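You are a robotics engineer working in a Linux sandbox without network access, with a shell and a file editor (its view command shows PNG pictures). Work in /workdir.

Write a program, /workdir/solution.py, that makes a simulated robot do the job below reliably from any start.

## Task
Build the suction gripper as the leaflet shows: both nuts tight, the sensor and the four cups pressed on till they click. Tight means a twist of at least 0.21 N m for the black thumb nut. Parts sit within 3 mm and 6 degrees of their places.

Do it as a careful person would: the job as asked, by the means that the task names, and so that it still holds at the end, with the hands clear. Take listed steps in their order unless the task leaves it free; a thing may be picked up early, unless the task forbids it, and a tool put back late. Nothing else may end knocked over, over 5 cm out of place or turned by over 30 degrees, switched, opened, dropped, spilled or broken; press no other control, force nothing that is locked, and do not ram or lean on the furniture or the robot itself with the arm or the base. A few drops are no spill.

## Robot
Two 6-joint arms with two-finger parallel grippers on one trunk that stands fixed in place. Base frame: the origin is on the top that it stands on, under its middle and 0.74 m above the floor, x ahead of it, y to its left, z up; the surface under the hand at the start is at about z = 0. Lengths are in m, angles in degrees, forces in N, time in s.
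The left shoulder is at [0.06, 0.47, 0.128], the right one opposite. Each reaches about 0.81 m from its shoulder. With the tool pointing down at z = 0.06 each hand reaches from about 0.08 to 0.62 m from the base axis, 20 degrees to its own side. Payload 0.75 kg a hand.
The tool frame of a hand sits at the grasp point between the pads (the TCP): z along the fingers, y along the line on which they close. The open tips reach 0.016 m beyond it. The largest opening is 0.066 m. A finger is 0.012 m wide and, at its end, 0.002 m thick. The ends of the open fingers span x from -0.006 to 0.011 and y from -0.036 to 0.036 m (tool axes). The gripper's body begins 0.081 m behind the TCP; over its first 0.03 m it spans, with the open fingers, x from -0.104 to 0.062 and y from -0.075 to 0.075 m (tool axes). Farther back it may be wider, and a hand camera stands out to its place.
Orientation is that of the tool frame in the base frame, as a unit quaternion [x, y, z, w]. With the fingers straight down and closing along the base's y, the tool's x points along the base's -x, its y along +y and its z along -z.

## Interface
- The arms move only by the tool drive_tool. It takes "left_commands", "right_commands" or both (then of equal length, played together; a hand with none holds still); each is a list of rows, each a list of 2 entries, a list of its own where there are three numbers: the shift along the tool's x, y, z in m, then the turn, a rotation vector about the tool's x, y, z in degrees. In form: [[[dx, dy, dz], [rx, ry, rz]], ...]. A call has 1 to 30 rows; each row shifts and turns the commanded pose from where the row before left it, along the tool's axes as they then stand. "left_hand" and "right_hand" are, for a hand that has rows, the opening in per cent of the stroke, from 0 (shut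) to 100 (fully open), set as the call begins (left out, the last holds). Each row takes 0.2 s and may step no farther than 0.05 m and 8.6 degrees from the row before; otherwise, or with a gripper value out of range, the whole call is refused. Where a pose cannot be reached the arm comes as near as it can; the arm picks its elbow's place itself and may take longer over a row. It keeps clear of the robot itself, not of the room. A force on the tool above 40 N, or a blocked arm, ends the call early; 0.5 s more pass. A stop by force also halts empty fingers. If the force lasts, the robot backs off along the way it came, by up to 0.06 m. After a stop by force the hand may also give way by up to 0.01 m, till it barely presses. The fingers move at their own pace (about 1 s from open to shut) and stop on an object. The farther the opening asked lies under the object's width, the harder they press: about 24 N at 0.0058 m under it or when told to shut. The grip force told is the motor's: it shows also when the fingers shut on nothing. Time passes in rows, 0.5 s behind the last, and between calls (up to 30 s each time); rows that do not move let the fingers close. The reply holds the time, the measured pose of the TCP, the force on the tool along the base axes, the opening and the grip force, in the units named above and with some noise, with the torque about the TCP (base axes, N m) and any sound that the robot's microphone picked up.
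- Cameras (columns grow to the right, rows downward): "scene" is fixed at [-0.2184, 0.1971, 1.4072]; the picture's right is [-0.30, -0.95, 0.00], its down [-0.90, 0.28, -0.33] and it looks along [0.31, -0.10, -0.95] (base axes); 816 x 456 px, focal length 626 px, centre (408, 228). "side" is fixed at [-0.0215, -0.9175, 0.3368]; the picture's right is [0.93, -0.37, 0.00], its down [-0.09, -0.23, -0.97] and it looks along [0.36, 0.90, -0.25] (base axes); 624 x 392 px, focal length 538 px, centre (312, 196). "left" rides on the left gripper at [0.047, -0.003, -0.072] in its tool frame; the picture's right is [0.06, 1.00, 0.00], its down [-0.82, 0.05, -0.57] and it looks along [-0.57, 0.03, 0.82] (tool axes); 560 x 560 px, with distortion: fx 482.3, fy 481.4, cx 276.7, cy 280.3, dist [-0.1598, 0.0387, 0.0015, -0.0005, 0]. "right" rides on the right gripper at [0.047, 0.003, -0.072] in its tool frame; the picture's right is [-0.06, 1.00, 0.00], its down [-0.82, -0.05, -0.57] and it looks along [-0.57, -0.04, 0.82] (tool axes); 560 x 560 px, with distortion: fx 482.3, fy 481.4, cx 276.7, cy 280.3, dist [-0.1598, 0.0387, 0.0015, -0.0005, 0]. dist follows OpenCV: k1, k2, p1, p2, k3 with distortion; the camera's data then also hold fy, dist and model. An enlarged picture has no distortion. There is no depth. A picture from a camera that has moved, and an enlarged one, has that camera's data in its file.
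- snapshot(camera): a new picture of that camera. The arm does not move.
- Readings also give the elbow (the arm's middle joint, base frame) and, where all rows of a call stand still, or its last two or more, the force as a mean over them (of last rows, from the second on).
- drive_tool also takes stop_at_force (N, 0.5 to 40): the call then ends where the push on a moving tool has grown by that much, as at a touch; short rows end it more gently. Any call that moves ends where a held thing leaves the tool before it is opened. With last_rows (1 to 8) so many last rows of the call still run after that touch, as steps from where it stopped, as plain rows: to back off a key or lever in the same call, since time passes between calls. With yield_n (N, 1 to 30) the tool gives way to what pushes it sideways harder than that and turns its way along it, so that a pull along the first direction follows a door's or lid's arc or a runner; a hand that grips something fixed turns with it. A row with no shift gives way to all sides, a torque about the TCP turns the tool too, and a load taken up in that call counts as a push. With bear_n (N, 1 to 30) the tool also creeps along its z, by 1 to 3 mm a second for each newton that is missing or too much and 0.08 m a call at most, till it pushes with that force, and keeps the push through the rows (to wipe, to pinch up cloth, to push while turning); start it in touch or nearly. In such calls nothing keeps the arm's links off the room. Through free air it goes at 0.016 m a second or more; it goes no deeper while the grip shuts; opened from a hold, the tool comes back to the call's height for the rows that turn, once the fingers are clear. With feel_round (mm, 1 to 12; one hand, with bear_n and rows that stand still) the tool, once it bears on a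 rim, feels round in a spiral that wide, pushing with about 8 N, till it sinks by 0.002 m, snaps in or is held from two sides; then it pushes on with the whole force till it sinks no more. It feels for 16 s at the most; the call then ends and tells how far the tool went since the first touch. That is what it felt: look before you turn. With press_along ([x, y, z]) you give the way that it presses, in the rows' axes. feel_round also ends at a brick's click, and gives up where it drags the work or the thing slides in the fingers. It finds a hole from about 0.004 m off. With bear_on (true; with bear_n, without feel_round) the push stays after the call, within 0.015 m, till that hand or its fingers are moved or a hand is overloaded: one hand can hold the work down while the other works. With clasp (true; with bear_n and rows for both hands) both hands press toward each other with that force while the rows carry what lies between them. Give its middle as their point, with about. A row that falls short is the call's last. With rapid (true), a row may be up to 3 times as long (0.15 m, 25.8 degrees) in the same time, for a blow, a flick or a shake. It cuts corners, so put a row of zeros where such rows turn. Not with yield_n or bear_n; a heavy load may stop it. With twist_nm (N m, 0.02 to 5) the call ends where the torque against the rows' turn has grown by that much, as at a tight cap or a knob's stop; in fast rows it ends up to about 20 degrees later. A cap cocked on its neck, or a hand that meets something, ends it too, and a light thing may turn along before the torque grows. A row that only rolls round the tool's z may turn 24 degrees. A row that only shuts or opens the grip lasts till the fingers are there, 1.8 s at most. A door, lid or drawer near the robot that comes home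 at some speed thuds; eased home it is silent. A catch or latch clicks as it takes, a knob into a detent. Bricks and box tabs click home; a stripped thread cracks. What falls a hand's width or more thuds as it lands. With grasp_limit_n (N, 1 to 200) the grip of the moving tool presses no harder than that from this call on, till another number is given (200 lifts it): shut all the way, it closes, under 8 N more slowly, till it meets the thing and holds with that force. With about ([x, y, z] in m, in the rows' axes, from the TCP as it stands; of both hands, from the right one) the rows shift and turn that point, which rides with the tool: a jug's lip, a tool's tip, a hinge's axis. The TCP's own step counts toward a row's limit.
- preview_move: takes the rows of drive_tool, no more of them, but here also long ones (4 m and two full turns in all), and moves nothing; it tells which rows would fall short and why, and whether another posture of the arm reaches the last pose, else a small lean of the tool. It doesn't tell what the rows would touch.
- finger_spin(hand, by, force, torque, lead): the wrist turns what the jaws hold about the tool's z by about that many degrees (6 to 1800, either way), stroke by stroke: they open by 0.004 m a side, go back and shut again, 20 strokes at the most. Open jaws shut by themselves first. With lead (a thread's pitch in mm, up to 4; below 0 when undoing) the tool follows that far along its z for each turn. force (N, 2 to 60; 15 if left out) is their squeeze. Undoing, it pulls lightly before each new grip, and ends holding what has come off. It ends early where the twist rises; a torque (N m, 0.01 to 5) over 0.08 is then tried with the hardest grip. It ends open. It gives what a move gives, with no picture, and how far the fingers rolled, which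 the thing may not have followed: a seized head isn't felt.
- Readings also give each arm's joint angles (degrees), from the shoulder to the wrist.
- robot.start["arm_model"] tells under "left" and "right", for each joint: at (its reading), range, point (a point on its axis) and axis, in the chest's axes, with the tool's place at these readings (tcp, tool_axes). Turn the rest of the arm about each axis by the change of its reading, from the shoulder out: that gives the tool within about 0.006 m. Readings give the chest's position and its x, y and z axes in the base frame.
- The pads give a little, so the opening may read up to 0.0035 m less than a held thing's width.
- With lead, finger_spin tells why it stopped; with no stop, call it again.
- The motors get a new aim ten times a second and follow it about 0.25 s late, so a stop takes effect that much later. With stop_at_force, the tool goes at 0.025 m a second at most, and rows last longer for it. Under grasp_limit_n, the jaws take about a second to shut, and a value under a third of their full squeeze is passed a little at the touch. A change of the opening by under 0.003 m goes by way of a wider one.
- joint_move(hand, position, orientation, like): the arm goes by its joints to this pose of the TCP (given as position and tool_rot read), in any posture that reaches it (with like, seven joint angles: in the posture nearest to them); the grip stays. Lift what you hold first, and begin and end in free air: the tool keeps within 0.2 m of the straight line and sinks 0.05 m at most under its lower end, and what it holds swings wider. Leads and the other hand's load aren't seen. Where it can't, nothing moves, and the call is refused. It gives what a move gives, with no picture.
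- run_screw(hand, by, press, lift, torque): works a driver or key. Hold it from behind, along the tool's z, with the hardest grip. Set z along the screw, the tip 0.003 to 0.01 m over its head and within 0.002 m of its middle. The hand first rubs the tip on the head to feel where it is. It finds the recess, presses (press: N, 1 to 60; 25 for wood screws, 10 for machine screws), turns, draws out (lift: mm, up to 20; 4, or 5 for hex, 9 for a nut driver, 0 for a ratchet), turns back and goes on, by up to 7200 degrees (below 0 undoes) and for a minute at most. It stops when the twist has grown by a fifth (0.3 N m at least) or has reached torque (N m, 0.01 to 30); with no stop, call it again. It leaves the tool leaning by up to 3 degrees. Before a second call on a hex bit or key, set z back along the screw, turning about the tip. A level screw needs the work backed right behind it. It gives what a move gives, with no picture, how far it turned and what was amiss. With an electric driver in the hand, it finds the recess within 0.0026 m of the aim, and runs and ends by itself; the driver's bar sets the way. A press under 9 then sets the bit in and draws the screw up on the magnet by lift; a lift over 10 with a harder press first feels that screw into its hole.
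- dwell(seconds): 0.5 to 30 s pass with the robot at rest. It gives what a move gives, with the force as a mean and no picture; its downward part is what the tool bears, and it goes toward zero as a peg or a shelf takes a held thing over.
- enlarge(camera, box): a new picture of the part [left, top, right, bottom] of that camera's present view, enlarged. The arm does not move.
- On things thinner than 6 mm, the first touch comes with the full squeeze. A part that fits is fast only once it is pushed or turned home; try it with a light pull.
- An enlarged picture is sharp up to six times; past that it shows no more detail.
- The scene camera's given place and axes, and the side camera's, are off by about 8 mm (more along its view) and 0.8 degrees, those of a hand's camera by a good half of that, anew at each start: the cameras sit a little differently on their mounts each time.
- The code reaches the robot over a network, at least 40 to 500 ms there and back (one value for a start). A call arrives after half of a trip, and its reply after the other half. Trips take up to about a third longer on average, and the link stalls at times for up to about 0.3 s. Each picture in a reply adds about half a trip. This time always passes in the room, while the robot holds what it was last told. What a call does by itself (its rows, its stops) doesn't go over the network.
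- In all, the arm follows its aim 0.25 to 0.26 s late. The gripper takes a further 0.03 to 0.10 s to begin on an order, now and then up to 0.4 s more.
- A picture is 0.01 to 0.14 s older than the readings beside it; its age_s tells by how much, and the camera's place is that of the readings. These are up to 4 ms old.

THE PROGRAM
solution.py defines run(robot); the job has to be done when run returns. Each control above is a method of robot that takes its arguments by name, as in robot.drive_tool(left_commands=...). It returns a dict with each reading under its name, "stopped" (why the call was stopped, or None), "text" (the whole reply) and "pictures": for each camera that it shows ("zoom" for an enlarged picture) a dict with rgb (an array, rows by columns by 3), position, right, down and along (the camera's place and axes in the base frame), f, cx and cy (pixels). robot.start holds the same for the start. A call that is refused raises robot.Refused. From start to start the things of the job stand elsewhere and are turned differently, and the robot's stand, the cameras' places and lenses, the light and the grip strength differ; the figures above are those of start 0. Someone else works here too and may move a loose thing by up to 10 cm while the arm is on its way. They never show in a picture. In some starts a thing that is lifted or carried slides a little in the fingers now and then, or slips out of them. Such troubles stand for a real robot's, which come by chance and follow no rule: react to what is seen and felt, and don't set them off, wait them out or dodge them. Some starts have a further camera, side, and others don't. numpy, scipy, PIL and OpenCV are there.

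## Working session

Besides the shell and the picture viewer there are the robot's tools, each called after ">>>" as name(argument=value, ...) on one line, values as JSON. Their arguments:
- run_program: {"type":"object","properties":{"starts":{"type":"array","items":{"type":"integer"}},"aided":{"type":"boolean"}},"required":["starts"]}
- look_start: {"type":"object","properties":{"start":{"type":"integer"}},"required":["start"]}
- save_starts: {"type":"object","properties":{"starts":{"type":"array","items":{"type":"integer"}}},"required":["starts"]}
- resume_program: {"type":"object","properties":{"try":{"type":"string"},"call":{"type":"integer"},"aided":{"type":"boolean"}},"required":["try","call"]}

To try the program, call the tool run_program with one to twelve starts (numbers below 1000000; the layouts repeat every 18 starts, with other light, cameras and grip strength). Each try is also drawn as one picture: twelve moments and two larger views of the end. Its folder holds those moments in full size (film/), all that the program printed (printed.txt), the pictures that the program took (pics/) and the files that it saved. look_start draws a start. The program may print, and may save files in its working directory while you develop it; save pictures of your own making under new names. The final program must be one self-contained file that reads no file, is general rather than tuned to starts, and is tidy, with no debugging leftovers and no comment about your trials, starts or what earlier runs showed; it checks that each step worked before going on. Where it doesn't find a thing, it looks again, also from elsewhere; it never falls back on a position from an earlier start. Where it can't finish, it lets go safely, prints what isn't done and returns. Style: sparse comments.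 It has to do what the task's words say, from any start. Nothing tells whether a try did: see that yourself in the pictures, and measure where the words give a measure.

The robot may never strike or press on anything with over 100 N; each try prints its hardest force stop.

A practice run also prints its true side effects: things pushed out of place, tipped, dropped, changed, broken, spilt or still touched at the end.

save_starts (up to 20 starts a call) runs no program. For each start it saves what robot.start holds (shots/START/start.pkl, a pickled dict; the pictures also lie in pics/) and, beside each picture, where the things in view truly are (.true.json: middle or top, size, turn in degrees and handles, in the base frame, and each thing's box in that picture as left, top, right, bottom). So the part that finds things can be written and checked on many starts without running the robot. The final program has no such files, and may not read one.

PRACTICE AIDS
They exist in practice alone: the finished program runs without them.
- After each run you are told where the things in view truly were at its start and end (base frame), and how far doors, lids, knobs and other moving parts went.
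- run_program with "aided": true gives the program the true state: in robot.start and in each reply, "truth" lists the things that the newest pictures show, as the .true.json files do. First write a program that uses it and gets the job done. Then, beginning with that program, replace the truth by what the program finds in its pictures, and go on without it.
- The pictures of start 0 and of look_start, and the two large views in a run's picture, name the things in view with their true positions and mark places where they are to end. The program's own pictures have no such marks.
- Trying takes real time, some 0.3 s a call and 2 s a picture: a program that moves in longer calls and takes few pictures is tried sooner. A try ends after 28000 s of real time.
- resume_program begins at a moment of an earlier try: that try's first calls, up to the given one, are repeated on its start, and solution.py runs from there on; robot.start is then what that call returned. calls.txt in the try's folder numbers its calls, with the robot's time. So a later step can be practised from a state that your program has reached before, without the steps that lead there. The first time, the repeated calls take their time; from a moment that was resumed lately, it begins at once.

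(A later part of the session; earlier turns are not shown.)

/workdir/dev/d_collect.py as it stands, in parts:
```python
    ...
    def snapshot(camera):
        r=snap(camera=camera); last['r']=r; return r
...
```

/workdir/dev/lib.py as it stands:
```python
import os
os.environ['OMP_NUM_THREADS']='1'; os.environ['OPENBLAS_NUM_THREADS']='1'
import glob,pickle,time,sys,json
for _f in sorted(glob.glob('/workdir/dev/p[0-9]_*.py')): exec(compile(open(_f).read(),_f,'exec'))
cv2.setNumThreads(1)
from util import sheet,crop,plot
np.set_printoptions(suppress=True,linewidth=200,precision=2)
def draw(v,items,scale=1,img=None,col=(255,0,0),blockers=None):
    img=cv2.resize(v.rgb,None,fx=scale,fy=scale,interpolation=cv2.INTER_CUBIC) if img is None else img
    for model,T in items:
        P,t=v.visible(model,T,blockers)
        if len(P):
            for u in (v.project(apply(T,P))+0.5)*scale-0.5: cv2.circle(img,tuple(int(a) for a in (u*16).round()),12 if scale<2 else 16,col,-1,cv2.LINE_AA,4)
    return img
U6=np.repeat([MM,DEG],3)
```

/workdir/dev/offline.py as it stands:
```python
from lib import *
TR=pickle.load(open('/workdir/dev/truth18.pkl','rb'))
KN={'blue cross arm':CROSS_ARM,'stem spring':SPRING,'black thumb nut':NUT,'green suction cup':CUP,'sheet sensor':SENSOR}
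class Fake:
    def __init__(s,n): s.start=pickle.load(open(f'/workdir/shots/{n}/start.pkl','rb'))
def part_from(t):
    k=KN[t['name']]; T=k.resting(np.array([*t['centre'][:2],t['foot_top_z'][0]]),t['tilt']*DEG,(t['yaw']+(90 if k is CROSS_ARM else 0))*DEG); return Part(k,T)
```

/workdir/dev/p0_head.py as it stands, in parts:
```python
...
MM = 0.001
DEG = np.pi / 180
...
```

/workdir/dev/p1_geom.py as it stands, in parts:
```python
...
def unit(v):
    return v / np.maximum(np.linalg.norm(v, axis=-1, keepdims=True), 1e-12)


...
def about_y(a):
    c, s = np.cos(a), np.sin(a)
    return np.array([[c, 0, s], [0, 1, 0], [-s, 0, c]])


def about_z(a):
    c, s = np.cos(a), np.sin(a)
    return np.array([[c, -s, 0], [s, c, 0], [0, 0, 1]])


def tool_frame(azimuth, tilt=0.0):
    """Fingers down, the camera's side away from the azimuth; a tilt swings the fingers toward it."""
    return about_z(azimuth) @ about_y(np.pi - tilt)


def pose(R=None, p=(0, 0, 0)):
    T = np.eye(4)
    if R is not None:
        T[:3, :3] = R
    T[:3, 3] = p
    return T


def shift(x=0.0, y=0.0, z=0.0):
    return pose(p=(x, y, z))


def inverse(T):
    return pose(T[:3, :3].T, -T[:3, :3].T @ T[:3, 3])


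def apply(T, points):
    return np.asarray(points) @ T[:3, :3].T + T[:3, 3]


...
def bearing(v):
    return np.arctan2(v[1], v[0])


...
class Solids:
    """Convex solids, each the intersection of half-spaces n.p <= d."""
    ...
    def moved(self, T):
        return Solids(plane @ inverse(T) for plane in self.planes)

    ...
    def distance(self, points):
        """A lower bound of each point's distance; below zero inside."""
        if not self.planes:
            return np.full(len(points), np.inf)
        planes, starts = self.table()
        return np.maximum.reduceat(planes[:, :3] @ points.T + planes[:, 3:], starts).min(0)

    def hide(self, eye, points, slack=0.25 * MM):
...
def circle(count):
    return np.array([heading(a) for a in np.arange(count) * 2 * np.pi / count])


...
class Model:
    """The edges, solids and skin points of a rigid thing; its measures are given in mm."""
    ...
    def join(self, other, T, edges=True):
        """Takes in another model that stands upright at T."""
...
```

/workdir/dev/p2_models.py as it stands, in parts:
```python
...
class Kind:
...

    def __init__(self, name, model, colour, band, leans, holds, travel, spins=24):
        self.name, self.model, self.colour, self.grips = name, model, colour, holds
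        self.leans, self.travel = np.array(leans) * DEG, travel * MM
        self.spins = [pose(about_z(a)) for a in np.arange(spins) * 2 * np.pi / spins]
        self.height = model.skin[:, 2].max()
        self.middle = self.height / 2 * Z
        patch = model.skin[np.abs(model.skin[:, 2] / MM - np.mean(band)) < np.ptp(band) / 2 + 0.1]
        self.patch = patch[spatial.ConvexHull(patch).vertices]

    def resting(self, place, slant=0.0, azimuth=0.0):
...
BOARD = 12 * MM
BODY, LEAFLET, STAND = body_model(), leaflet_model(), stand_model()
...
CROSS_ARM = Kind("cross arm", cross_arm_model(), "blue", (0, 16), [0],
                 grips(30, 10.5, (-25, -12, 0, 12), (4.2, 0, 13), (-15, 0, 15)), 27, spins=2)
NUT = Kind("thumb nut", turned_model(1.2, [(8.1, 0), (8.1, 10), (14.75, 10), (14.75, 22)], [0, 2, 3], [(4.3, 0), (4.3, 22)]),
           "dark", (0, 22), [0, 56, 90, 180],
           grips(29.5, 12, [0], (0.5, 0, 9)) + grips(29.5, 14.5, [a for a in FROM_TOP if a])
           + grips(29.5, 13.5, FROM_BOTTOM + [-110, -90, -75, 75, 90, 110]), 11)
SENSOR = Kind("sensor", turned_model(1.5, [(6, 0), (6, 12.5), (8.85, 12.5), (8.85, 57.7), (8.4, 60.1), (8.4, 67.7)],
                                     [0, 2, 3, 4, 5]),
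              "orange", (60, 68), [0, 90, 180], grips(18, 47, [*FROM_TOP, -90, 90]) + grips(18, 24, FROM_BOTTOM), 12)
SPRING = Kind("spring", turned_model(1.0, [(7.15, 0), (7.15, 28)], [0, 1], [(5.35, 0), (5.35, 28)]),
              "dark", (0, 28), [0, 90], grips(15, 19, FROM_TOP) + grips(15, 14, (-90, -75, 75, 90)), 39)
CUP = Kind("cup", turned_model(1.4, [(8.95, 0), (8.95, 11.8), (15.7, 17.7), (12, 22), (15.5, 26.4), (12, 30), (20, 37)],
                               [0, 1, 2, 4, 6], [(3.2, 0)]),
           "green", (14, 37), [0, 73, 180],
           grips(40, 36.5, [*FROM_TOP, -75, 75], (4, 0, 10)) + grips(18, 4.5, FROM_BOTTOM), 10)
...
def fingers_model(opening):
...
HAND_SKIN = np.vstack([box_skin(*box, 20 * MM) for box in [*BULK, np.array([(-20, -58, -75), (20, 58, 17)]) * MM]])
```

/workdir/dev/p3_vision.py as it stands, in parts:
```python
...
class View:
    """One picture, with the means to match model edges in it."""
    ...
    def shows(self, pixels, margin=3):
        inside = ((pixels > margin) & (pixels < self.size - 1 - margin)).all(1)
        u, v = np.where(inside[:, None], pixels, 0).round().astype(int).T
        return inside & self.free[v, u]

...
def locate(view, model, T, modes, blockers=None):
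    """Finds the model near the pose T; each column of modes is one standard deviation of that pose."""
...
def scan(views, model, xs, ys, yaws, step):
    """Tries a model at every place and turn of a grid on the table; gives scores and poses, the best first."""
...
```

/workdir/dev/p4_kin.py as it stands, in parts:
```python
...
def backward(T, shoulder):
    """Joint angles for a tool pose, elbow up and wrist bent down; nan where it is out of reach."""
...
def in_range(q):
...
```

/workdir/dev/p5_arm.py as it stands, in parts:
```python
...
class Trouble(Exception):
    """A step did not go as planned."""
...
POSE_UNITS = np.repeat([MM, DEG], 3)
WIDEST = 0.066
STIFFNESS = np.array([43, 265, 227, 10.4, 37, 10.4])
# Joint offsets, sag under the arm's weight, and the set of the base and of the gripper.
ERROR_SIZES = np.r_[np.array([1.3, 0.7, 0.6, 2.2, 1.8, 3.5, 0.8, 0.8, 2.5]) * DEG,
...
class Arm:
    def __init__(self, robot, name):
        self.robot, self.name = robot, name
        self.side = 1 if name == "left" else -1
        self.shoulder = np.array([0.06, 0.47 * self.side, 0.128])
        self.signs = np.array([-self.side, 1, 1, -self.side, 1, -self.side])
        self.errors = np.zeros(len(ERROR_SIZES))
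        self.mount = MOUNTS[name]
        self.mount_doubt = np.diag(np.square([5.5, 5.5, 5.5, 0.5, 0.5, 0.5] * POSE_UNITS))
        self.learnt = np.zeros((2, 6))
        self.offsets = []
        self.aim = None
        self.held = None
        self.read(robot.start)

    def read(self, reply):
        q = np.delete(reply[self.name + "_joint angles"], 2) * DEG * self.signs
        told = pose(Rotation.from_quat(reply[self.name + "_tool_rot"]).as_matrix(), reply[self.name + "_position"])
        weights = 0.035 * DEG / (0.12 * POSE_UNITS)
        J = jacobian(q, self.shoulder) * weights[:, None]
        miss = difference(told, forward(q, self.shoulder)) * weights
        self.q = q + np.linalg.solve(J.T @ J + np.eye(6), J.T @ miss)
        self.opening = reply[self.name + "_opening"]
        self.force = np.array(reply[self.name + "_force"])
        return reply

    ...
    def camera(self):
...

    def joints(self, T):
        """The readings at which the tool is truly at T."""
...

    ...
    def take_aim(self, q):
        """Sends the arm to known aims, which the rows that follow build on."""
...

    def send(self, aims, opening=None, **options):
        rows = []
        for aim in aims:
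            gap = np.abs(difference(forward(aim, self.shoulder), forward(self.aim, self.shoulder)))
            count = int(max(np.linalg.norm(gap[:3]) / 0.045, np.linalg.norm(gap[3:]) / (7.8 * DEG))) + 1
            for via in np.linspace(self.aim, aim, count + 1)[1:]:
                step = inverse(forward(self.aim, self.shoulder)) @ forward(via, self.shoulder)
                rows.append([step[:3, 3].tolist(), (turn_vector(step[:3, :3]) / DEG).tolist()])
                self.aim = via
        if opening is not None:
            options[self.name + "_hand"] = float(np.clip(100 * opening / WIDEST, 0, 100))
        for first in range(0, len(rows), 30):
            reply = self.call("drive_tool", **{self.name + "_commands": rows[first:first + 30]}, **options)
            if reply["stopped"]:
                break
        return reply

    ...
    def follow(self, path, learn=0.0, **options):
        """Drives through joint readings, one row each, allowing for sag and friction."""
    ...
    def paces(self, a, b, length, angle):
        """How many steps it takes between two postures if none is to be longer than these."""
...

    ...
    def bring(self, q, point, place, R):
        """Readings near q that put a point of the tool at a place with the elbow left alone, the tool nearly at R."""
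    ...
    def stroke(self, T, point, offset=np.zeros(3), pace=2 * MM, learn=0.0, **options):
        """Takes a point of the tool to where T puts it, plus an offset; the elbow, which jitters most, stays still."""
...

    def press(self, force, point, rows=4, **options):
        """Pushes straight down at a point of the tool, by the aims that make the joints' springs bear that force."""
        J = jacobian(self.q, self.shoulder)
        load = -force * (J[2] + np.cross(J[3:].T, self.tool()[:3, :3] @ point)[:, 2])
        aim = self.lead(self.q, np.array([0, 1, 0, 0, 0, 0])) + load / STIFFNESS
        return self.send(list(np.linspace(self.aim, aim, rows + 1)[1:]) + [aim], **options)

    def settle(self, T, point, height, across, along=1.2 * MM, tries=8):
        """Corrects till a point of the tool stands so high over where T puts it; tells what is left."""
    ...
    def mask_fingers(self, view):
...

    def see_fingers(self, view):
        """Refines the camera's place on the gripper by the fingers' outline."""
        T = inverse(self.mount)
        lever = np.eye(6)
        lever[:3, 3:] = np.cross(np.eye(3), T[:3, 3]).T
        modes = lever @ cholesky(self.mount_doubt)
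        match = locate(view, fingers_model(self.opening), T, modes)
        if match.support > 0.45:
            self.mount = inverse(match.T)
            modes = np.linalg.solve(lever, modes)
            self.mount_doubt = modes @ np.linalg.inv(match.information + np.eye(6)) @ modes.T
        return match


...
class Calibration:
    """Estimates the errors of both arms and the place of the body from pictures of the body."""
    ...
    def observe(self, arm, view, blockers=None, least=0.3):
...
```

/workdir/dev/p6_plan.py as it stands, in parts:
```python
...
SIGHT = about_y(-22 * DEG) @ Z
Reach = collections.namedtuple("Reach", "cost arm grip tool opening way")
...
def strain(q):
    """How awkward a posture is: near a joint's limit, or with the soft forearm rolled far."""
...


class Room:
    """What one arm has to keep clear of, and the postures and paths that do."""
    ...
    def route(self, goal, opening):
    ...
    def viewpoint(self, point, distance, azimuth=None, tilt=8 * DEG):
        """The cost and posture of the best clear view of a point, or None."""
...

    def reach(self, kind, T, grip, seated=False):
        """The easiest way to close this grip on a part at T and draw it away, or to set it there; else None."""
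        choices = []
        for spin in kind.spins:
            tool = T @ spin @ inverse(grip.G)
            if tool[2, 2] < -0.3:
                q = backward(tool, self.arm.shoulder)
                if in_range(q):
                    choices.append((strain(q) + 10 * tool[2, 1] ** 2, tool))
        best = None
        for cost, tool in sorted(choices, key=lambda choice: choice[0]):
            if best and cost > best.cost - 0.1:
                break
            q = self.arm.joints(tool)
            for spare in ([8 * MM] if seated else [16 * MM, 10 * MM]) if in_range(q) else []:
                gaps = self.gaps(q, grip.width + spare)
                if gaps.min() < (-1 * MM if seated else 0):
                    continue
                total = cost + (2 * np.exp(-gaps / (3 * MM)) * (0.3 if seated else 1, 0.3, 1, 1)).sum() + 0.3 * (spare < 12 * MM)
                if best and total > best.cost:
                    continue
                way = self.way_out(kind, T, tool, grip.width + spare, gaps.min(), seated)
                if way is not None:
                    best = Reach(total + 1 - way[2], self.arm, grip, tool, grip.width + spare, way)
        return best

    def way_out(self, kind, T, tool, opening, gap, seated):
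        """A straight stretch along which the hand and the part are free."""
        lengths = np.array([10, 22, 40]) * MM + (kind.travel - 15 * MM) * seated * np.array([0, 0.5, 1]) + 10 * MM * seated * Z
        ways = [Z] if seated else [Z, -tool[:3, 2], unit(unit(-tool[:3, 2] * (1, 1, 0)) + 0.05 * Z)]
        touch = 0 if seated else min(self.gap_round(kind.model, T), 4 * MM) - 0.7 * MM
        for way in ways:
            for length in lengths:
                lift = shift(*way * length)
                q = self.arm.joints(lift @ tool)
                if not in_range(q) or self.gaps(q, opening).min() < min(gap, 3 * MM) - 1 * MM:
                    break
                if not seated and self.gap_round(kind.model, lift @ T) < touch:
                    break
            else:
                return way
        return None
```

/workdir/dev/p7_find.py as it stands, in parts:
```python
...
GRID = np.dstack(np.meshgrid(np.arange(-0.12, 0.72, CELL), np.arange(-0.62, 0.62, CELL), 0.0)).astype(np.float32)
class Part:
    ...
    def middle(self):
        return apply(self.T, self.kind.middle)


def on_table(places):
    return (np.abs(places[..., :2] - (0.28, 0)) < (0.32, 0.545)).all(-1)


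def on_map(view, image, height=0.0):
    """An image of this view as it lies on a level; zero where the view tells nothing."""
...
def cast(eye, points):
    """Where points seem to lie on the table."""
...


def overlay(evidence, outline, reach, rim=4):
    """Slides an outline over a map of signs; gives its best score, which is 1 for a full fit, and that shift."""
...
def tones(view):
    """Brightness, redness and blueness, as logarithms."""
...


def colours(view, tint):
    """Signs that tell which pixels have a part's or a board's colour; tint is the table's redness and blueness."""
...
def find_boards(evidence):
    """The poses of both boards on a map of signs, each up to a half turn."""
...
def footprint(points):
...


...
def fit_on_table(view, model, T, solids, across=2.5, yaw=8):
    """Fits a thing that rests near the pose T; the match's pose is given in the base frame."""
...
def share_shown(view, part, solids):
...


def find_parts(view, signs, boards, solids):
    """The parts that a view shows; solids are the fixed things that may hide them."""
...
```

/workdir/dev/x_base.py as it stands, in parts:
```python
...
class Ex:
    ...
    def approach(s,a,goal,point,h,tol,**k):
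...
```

```bash
cd /workdir/dev; python3 -c "
from offline import *
import glob,json
for n in range(18):
    b=[t for t in TR[n] if t['name']=='gripper body']
    if not b: print(n,'none'); continue
    b=b[0]; B=pose(about_z(b['yaw']*DEG),(*b['centre'][:2],0)); A=Fake(0); arms=[Arm(A,'left'),Arm(A,'right')]
    f=lambda p:[round(float(np.hypot(*(apply(B,p)-a.shoulder)[:2])),3) for a in arms]
    print(n,b['centre'][:2],b['yaw'],'studs',f((.07,0,0)),f((-.07,0,0)),'stems',[min(f((.07*i,.07*j,0))) for i in(1,-1) for j in (1,-1)])
"; cat /tmp/parts.txt
```

```text
0 [0.291, 0.017] -5.0 studs [0.549, 0.567] [0.475, 0.519] stems [0.496, 0.506, 0.413, 0.451]
1 [0.309, -0.051] 139.0 studs [0.514, 0.505] [0.642, 0.48] stems [0.439, 0.487, 0.41, 0.55]
2 [0.303, -0.018] -92.0 studs [0.608, 0.451] [0.485, 0.577] stems [0.49, 0.421, 0.526, 0.451]
3 [0.247, 0.03] 148.0 studs [0.423, 0.552] [0.537, 0.524] stems [0.471, 0.381, 0.455, 0.505]
4 [0.268, -0.017] 90.0 studs [0.466, 0.563] [0.595, 0.436] stems [0.439, 0.501, 0.407, 0.473]
5 [0.275, 0.075] -90.0 studs [0.512, 0.521] [0.39, 0.651] stems [0.545, 0.487, 0.432, 0.356]
6 [0.257, 0.071] -87.0 studs [0.51, 0.512] [0.382, 0.641] stems [0.538, 0.485, 0.419, 0.355]
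7 [0.307, 0.001] 80.0 studs [0.477, 0.599] [0.587, 0.466] stems [0.432, 0.527, 0.446, 0.494]
8 [0.263, -0.091] -1.0 studs [0.625, 0.466] [0.575, 0.403] stems [0.525, 0.411, 0.47, 0.337]
9 [0.194, 0.01] 149.0 studs [0.43, 0.521] [0.533, 0.484] stems [0.458, 0.38, 0.415, 0.493]
10 [0.377, 0.02] -102.0 studs [0.6, 0.519] [0.505, 0.649] stems [0.551, 0.495, 0.563, 0.452]
11 [0.215, -0.054] -131.0 studs [0.587, 0.379] [0.512, 0.51] stems [0.356, 0.413, 0.493, 0.45]
12 [0.159, -0.052] -107.0 studs [0.594, 0.36] [0.47, 0.499] stems [0.361, 0.372, 0.5, 0.438]
13 [0.326, -0.01] 83.0 studs [0.494, 0.596] [0.607, 0.468] stems [0.451, 0.542, 0.441, 0.503]
14 [0.273, -0.009] -84.0 studs [0.591, 0.449] [0.458, 0.569] stems [0.493, 0.413, 0.487, 0.438]
15 [0.2, -0.041] 41.0 studs [0.503, 0.513] [0.564, 0.393] stems [0.438, 0.485, 0.438, 0.356]
16 [0.238, -0.038] -82.0 studs [0.607, 0.408] [0.47, 0.529] stems [0.453, 0.372, 0.49, 0.459]
17 [0.33, -0.021] -27.0 studs [0.619, 0.533] [0.504, 0.524] stems [0.587, 0.465, 0.463, 0.454]
```

```bash
cat /tmp/parts.txt
```

```text
(no output)
```

View /workdir/pics/a.png

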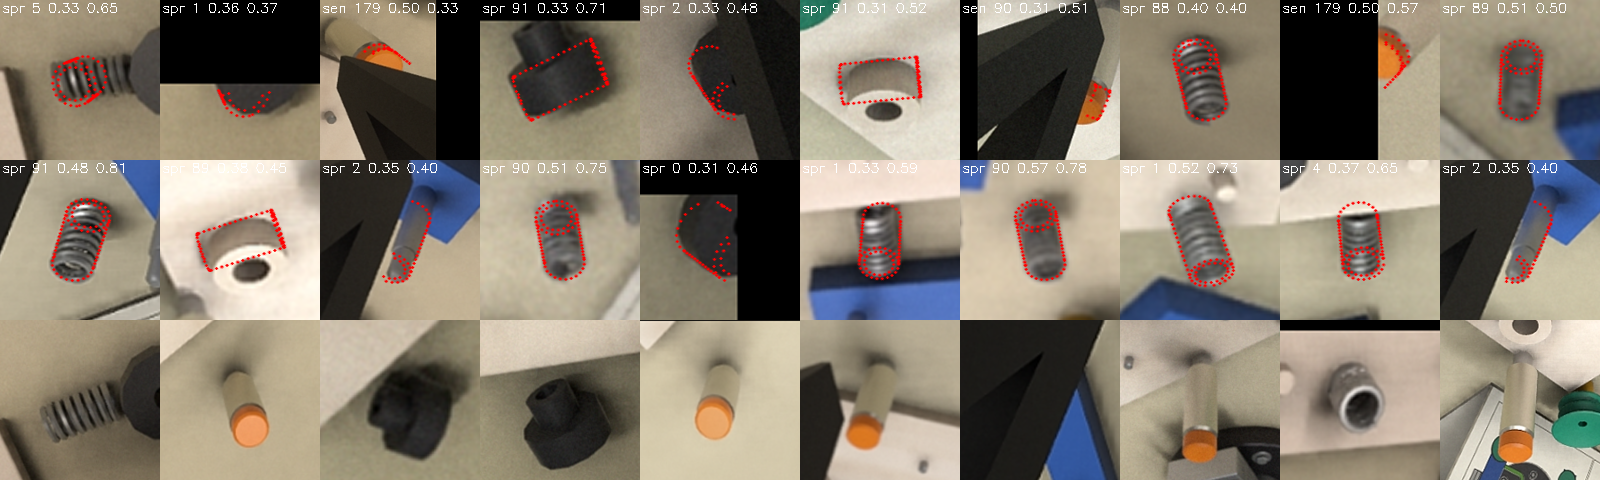

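```bash
cd /workdir/dev; ps aux | grep t_parts | head -3
python3 - <<'E'
s=open('p2_models.py').read()
s=s.replace('''    def __init__(self, name, model, colour, band, leans, holds, travel, spins=24):''','''    def __init__(self, name, model, colour, band, leans, holds, travel, spins=24, two_ended=False):''')
s=s.replace('''        self.middle = self.height / 2 * Z
''','''        self.middle = self.height / 2 * Z
        if two_ended:
            self.spins += [pose(about_y(np.pi), 2 * self.middle) @ spin for spin in self.spins]
''')
s=s.replace("(-90, -75, 75, 90)), 39)","(-90, -75, 75, 90)), 39, two_ended=True)")
open('p2_models.py','w').write(s)

s=open('p5_arm.py').read()
s=s.replace('''        self.held = None
        self.read(robot.start)''','''        self.held = None
        self.clicked = False
        self.table_tones = []
        self.read(robot.start)''')
s=s.replace('''        self.force = np.array(reply[self.name + "_force"])
''','''        self.twist = reply[self.name + "_torque"][2]
        self.clicked |= any(word in str(reply.get("heard")) for word in ("snap", "click"))
''')
s=s.replace('''    def press(self, force''','''    def approach(self, T, point, height, across, **options):
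        """Brings a point of the tool to a height over where T puts it, coming from above."""
        q = self.bring(self.joints(T), point, apply(T, point) + (height + 8 * MM) * Z, T[:3, :3])
        if not np.isfinite(q).all():
            raise Trouble("out of reach")
        count = self.paces(self.q, q, 8 * MM, 4 * DEG)
        self.follow([*np.linspace(self.q, q, count + 1)[1:], q], 0.3, **options)
        self.stroke(T, point, height * Z, learn=0.5)
        return self.settle(T, point, height, across)

    def roll(self, angle, opening=None, **options):
        """Turns the last joint alone."""
        count = int(abs(angle) / (23.9 * DEG)) + 1
        self.aim = self.aim + np.r_[np.zeros(5), angle]
        return self.drive([[[0, 0, 0], [0, 0, angle / count / DEG]]] * count, opening, **options)

    def feel_round(self, width):
        """Lets a held part that bears on a rim seek its hole."""
        return self.drive([[[0, 0, 0], [0, 0, 0]]] * 3, bear_n=4, feel_round=width / MM,
                          press_along=(-self.tool()[2, :3]).tolist())

    def press(self, force''')
s=s.replace('''                self.aim = via
        if opening is not None:''','''                self.aim = via
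        return self.drive(rows, opening, **options)

    def drive(self, rows, opening=None, **options):
        if opening is not None:''')
s=s.replace('''    def see_fingers(self, view):''','''    def in_hand(self):
        """The solids of the fingers and of what they hold, in the camera's frame."""
        solids = fingers_model(self.opening).solids
        if self.held:
            solids += self.held.kind.model.solids.moved(self.held.T)
        return solids.moved(inverse(self.mount))

    def see_held(self, view):
        """Measures how the held part sits in the fingers; tells whether it is there."""
        fingers = fingers_model(self.opening + 0.6 * MM).solids.moved(inverse(self.mount))
        to_camera, kind = inverse(self.mount), self.held.kind
        lever = np.eye(6)
        lever[:3, 3:] = np.cross(np.eye(3), to_camera[:3, :3] @ (self.held.T[:3, 3] - PAD)).T
        for sizes in ((2, 0.7, 2, 1.5, 4, 1.5), (5, 1, 5, 3, 14, 3)):
            modes = lever @ np.kron(np.eye(2), to_camera[:3, :3]) * sizes * POSE_UNITS
            match = locate(view, kind.model, to_camera @ self.held.T, modes, fingers)
            if match.support > 0.3 and match.x @ match.x < 25:
                self.held.T = self.mount @ match.T
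                return True
        return False

    def see_fingers(self, view):''')
s=s.replace("WIDEST = 0.066\n","WIDEST = 0.066\nPAD = np.array([4.5, 0, 12]) * MM\n")
open('p5_arm.py','w').write(s)

s=open('p6_plan.py').read()
a=s.index('    def reach(self'); b=s.index('    def way_out')
s=s[:a]+'''    def reach(self, kind, T, grip, focus=None):
        """The easiest way to close this grip on a part at T and draw it away, or None.

        With a focus, which the camera should face, it is the way to set the part on a seat at T.
        """
        choices, seated = [], focus is not None
        for spin in kind.spins:
            tool = T @ spin @ inverse(grip.G)
            if tool[2, 2] < -0.3 and abs(tool[2, 1]) < 0.2:
                q = backward(tool, self.arm.shoulder)
                if in_range(q):
                    away = max(0, 0.2 - tool[:2, :3] @ SIGHT @ unit(focus[:2] - T[:2, 3])) if seated else 0
                    choices.append((strain(q) + 10 * tool[2, 1] ** 2 + 1.5 * away, tool))
        best = None
        for cost, tool in sorted(choices, key=lambda choice: choice[0]):
            if best and cost > best.cost - 0.1:
                break
            q = self.arm.joints(tool)
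            for spare in ([10 * MM] if seated else [16 * MM, 10 * MM]) if in_range(q) else []:
                gaps = self.gaps(q, grip.width + spare)
                if gaps.min() < (-1 * MM if seated else 0):
                    continue
                total = cost + (2 * np.exp(-gaps / (3 * MM)) * (0.3 if seated else 1, 0.3, 1, 1)).sum() + 0.3 * (spare < 12 * MM)
                if best and total > best.cost:
                    continue
                way = self.way_out(kind, T, tool, grip.width + spare, gaps.min(), seated)
                if way is not None:
                    best = Reach(total + 1 - way[2], self.arm, grip, tool, grip.width + spare, way)
        return best

'''+s[b:]
open('p6_plan.py','w').write(s)
E
cat > p8_cell.py <<'E'


# ---------------------------------------------------------------- the table as last seen

PARKING = (0.30, 0.42, 0.29)
PLACES = np.array([p for p in itertools.product(np.arange(-0.025, 0.6, 0.025), np.arange(-0.525, 0.54, 0.025), [0.0])])


class Seat:
    """A place for a part on the body, or on the part in another seat."""

    def __init__(self, kind, offset, host=None):
        self.kind, self.offset, self.host = kind, offset, host
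        self.filled = self.done = False

    def pose(self):
        return self.offset if self.host is None else self.host.pose() @ self.offset


def leaflet_steps():
    arms = [Seat(CROSS_ARM, pose(about_z(90 * DEG), (x, 0, 0.06))) for x in (-0.07, 0.07)]
    return [arms, [Seat(NUT, shift(x, 0, 0.076)) for x in (-0.07, 0.07)], [Seat(SENSOR, shift(z=0.062))],
            *([Seat(kind, shift(x, 0, z), arm) for arm in arms for x in (-0.07, 0.07)]
              for kind, z in ((SPRING, 0.016), (CUP, 0.045)))]


def solids_of(things):
    return sum((model.solids.moved(T) for model, T in things), Solids())


def upright(T, height=0.0):
    return pose(about_z(bearing(T[:3, 0])), (*T[:2, 3], height))


class Cell:
    """The arms, and what their cameras have seen of the things round them."""

    def __init__(self, robot):
        self.robot = robot
        self.arms = [Arm(robot, "left"), Arm(robot, "right")]
        self.steps = leaflet_steps()
        self.seats = sum(self.steps, [])
        self.calibration = self.leaflet = None
        self.boards, self.loose = [], []

    def body(self):
        return self.calibration.body()

    def assembly(self, seats):
        model = Model(BODY.spacing).join(BODY, np.eye(4))
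        for seat in seats:
            model.join(seat.kind.model, seat.pose(), edges=seat.kind is CROSS_ARM)
        return model

    def fill(self, seat, filled=True):
        seat.filled = filled
        self.calibration.model = self.assembly(seat for seat in self.seats if seat.filled)

    def fixtures(self):
        return [(STAND, np.eye(4)), (LEAFLET, self.leaflet), (self.calibration.model, self.body())]

    def things(self, without=None):
        return self.fixtures() + self.boards + [(part.kind.model, part.T) for part in self.loose if part is not without]

    def room(self, arm, without=None, extra=()):
        other = self.arms[arm is self.arms[0]]
        points = [apply(T, model.skin) for model, T in [*self.things(without), *extra]]
        points.append(apply(other.tool(self.parking(other)), HAND_SKIN))
        return Room(arm, np.vstack(points), solids_of(self.fixtures()), max(0.61, self.leaflet[0, 3] + 0.1))

    def parking(self, arm):
        return backward(pose(tool_frame(-12 * DEG * arm.side), np.multiply(PARKING, (1, arm.side, 1))), arm.shoulder)

    def move(self, arm, goal, opening=None):
        """Takes an arm to a posture by a free way, once the other one is parked."""
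        other = self.arms[arm is self.arms[0]]
        if np.abs(other.q - self.parking(other)).max() > 5 * DEG:
            self.travel(other, self.parking(other))
        self.travel(arm, goal, opening)

    def travel(self, arm, goal, opening=None):
        if not in_range(goal):
            raise Trouble("out of reach")
        arm.travel(self.room(arm).route(goal, max(arm.opening, opening or 0)), opening=opening)
        if np.linalg.norm(arm.tool()[:3, 3] - arm.tool(goal)[:3, 3]) > 15 * MM:
            raise Trouble("the %s arm did not arrive" % arm.name)

    def look_at(self, point, distance, arms=None, opening=WIDEST, **wishes):
        """Brings the handiest camera over a point and takes a picture."""
        choices = [(self.room(arm).viewpoint(point, distance, **wishes), arm) for arm in arms or self.arms]
        choices = [(choice, arm) for choice, arm in choices if choice]
        if not choices:
            raise Trouble("no clear view")
        (_, q), arm = min(choices, key=lambda c: c[0][0] + 2 * np.linalg.norm(point - c[1].shoulder)
                          + 0.5 * np.linalg.norm(point - c[1].tool()[:3, 3]))
        self.move(arm, q, opening)
        return arm, arm.view()

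    def scene(self):
        return View(self.robot.snapshot(camera="scene")["pictures"]["scene"])

    def set_up(self):
        """Parks the arms, finds the body and the leaflet, and calibrates both arms on the body."""
        for arm in self.arms:
            arm.take_aim(self.parking(arm))
        scene, views = self.scene(), []
        self.leaflet = scan([scene], LEAFLET, (0.38, 0.72), (-0.25, 0.25), np.arange(-12, 13, 2) * DEG, 5 * MM)[0][1]
        seen = scan([scene], BODY, (0.05, 0.55), (-0.3, 0.3), np.arange(0, 180, 6) * DEG, 5 * MM)[0][1]
        self.calibration = Calibration(self.arms, np.r_[seen[:2, 3], bearing(seen[:3, 0])])
        for arm in self.arms:
            for swing, tilt, opening in ((0, 0, WIDEST), (45, 25, 0.035), (-50, 0, WIDEST)):
                top = self.body()[:3, 3] + 0.1 * Z
                _, view = self.look_at(top, 0.21, [arm], opening, tilt=tilt * DEG,
                                       azimuth=bearing(top - arm.shoulder) + swing * DEG)
                arm.see_fingers(view)
                arm.mask_fingers(view)
                self.calibration.observe(arm, view)
                self.note_table(arm, view)
                views.append((arm, arm.q, view))
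        for arm, q, view in views:
            view.camera = arm.tool(q) @ arm.mount
        x, y = (self.leaflet + self.body() - seen)[:2, 3]
        self.leaflet = scan([view for *_, view in views], LEAFLET, (x - 0.055, x + 0.03), (y - 0.025, y + 0.025),
                            bearing(self.leaflet[:3, 0]) + np.arange(-4, 5, 2) * DEG, 3 * MM)[0][1]

    def note_table(self, arm, view):
        """Gathers the table's colour as this arm's camera renders it."""
        pixels = view.pixels(PLACES)
        seen = view.shows(pixels) & ~solids_of(self.fixtures()).hide(view.camera[:3, 3], PLACES)
        columns, rows = pixels[seen].astype(int).T
        arm.table_tones += list(tones(view)[1:, rows, columns].T)

    def sweep(self, middle, radius):
        """Pictures that cover the table round a point, the nearest places first."""
        solids = solids_of(self.fixtures())
        places = PLACES + 0.02 * Z
        places = places[(solids.distance(places) > 0.015) & (np.linalg.norm(places - middle, axis=1) < radius)]
        places = places[(places[:, 0] < self.leaflet[0, 3] - 0.09) | (np.abs(places[:, 1] - self.leaflet[1, 3]) > 0.21)]
        while len(places) > 10:
            crowd = spatial.cKDTree(places).query_ball_point(places, 0.15, return_length=True)
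            point = places[(crowd * np.exp(-2 * np.linalg.norm(places - middle, axis=1))).argmax()]
            places = places[np.linalg.norm(places - point, axis=1) > 0.06]
            try:
                arm, view = self.look_at(point, 0.37)
            except Trouble:
                continue
            arm.mask_fingers(view)
            eye = view.camera[:3, 3]
            covered = (np.hypot(*(places - eye)[:, :2].T) < eye[2]) & ~solids.hide(eye, places)
            for offset in 0.02 * circle(4):
                covered &= view.shows(view.pixels(places + offset))
            places, middle = places[~covered], point
            yield arm, view

    def explore(self):
        """Looks over the whole table for the boards and the parts."""
        views = list(self.sweep(np.array([0.3, -0.45, 0]), 2))
        for arm, view in views:
            self.note_table(arm, view)
        evidence = sum(on_map(view, self.signs(arm, view)["board"], BOARD) for arm, view in views)
        evidence /= sum(on_map(view, 1, BOARD) for _, view in views) + 0.2
        for model, T in self.fixtures()[1:]:
            evidence[footprint(apply(T, model.skin))] = 0
        self.boards = []
        for model, T in find_boards(evidence * on_table(GRID)):
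            self.boards.append((model, max((T, T @ pose(about_z(np.pi))), key=lambda turned: sum(
                self.fit_board(view, model, turned)[1] for _, view in views))))
        for arm, view in views:
            self.survey(arm, view)

    def search(self, kind, middle):
        """Looks about, nearest a point first, till a part of this kind shows up that was not known."""
        known = list(self.loose)
        for arm, view in self.sweep(middle, 2):
            self.survey(arm, view)
            if any(part.kind is kind and part not in known for part in self.loose):
                break

    def signs(self, arm, view):
        return colours(view, np.median(arm.table_tones, 0))

    def fit_board(self, view, model, T):
        """A board's pose as this view has it, and the number of its edge points that bear it out."""
        match = fit_on_table(view, model, T, solids_of(self.fixtures()), 3, 1.5)
        good = match.count > 90 and match.support > 0.3
        return upright(match.T) if good else T, match.count * match.support

    def survey(self, arm, view):
        """Brings the list of loose parts up to date with a picture."""
        self.boards = [(model, self.fit_board(view, model, T)[0]) for model, T in self.boards]
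        signs, solids = self.signs(arm, view), solids_of(self.fixtures() + self.boards)
        found = find_parts(view, signs, self.boards, solids)
        solids += solids_of((part.kind.model, part.T) for part in found)
        unseen = list(self.loose)
        for new in found:
            twins = [old for old in unseen if old.kind.colour == new.kind.colour and old.gap(new.middle()) < 4 * MM]
            if twins:
                old = min(twins, key=lambda old: np.linalg.norm(old.middle() - new.middle()))
                unseen.remove(old)
                if new.quality > 0.7 * old.quality:
                    old.kind, old.T, old.quality = new.kind, new.T, new.quality
            else:
                self.loose.append(new)
        eye = view.camera[:3, 3]
        for old in unseen:
            if np.hypot(*(old.middle() - eye)[:2]) < eye[2] and share_shown(view, old, solids) > 0.9:
                evidence = on_map(view, signs[old.kind.colour])
                if overlay(evidence, cast(eye, apply(old.T, old.kind.patch)), 5 * MM)[0] < 0.15:
                    self.loose.remove(old)

    def inspect(self, part, arm=None):
        """Takes a close look at a part; tells whether it is still there."""
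        part.quality = 0.0
        for swing in (0, 70, -70):
            azimuth = bearing(part.middle() - (arm or self.arms[int(part.middle()[1] < 0)]).shoulder) + swing * DEG
            arm, view = self.look_at(part.middle(), 0.25 if part.kind is CROSS_ARM else 0.2, arm and [arm],
                                     azimuth=azimuth, tilt=-4 * DEG)
            arm.mask_fingers(view)
            self.survey(arm, view)
            if part.quality or part not in self.loose:
                return part in self.loose
        self.loose.remove(part)
        return False

    def free_spots(self, part):
        """Roomy places on the table: the handiest for each arm, and for both."""
        points = np.vstack([apply(T, model.skin) for model, T in self.things()])
        room = spatial.cKDTree(points[points[:, 2] < 0.2, :2]).query(PLACES[:, :2])[0]
        room *= solids_of(self.things()).distance(PLACES + 5 * MM * Z) > 0
        room -= np.ptp(part.kind.patch[:, 0]) / 2
        spans = np.array([np.linalg.norm((PLACES - arm.shoulder)[:, :2], axis=1) for arm in self.arms])
        merit = np.where(room > 0.025, np.minimum(room, 0.09), -9) - 0.05 * np.linalg.norm(PLACES - part.middle(), axis=1)
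        merit -= np.maximum(np.abs(PLACES[:, 1]) - 0.45, 0) + np.maximum(PLACES[:, 0] - 0.52, 0) + np.maximum(0.08 - PLACES[:, 0], 0)
        spots = []
        for awkward in [*np.abs(spans - 0.37) * 0.3] * 2 + [np.maximum(spans.max(0) - 0.5, 0)] * 2:
            best = (merit - awkward).argmax()
            if merit[best] > -1:
                spots.append(PLACES[best])
                merit = np.where(np.linalg.norm(PLACES - PLACES[best], axis=1) < 0.06, -9, merit)
        return spots
E
python3 - <<'E'
s=open('/workdir/dev/p7_find.py').read()
s=s.replace('''        return apply(self.T, self.kind.middle)
''','''        return apply(self.T, self.kind.middle)

    def gap(self, point):
        """How far a point lies outside the box round the part."""
        skin, local = self.kind.model.skin, apply(inverse(self.T), point)
        return np.maximum(skin.min(0) - local, local - skin.max(0)).max()
''',1)
open('/workdir/dev/p7_find.py','w').write(s)
E
cat /tmp/parts.txt
```

```text
(no output)
```

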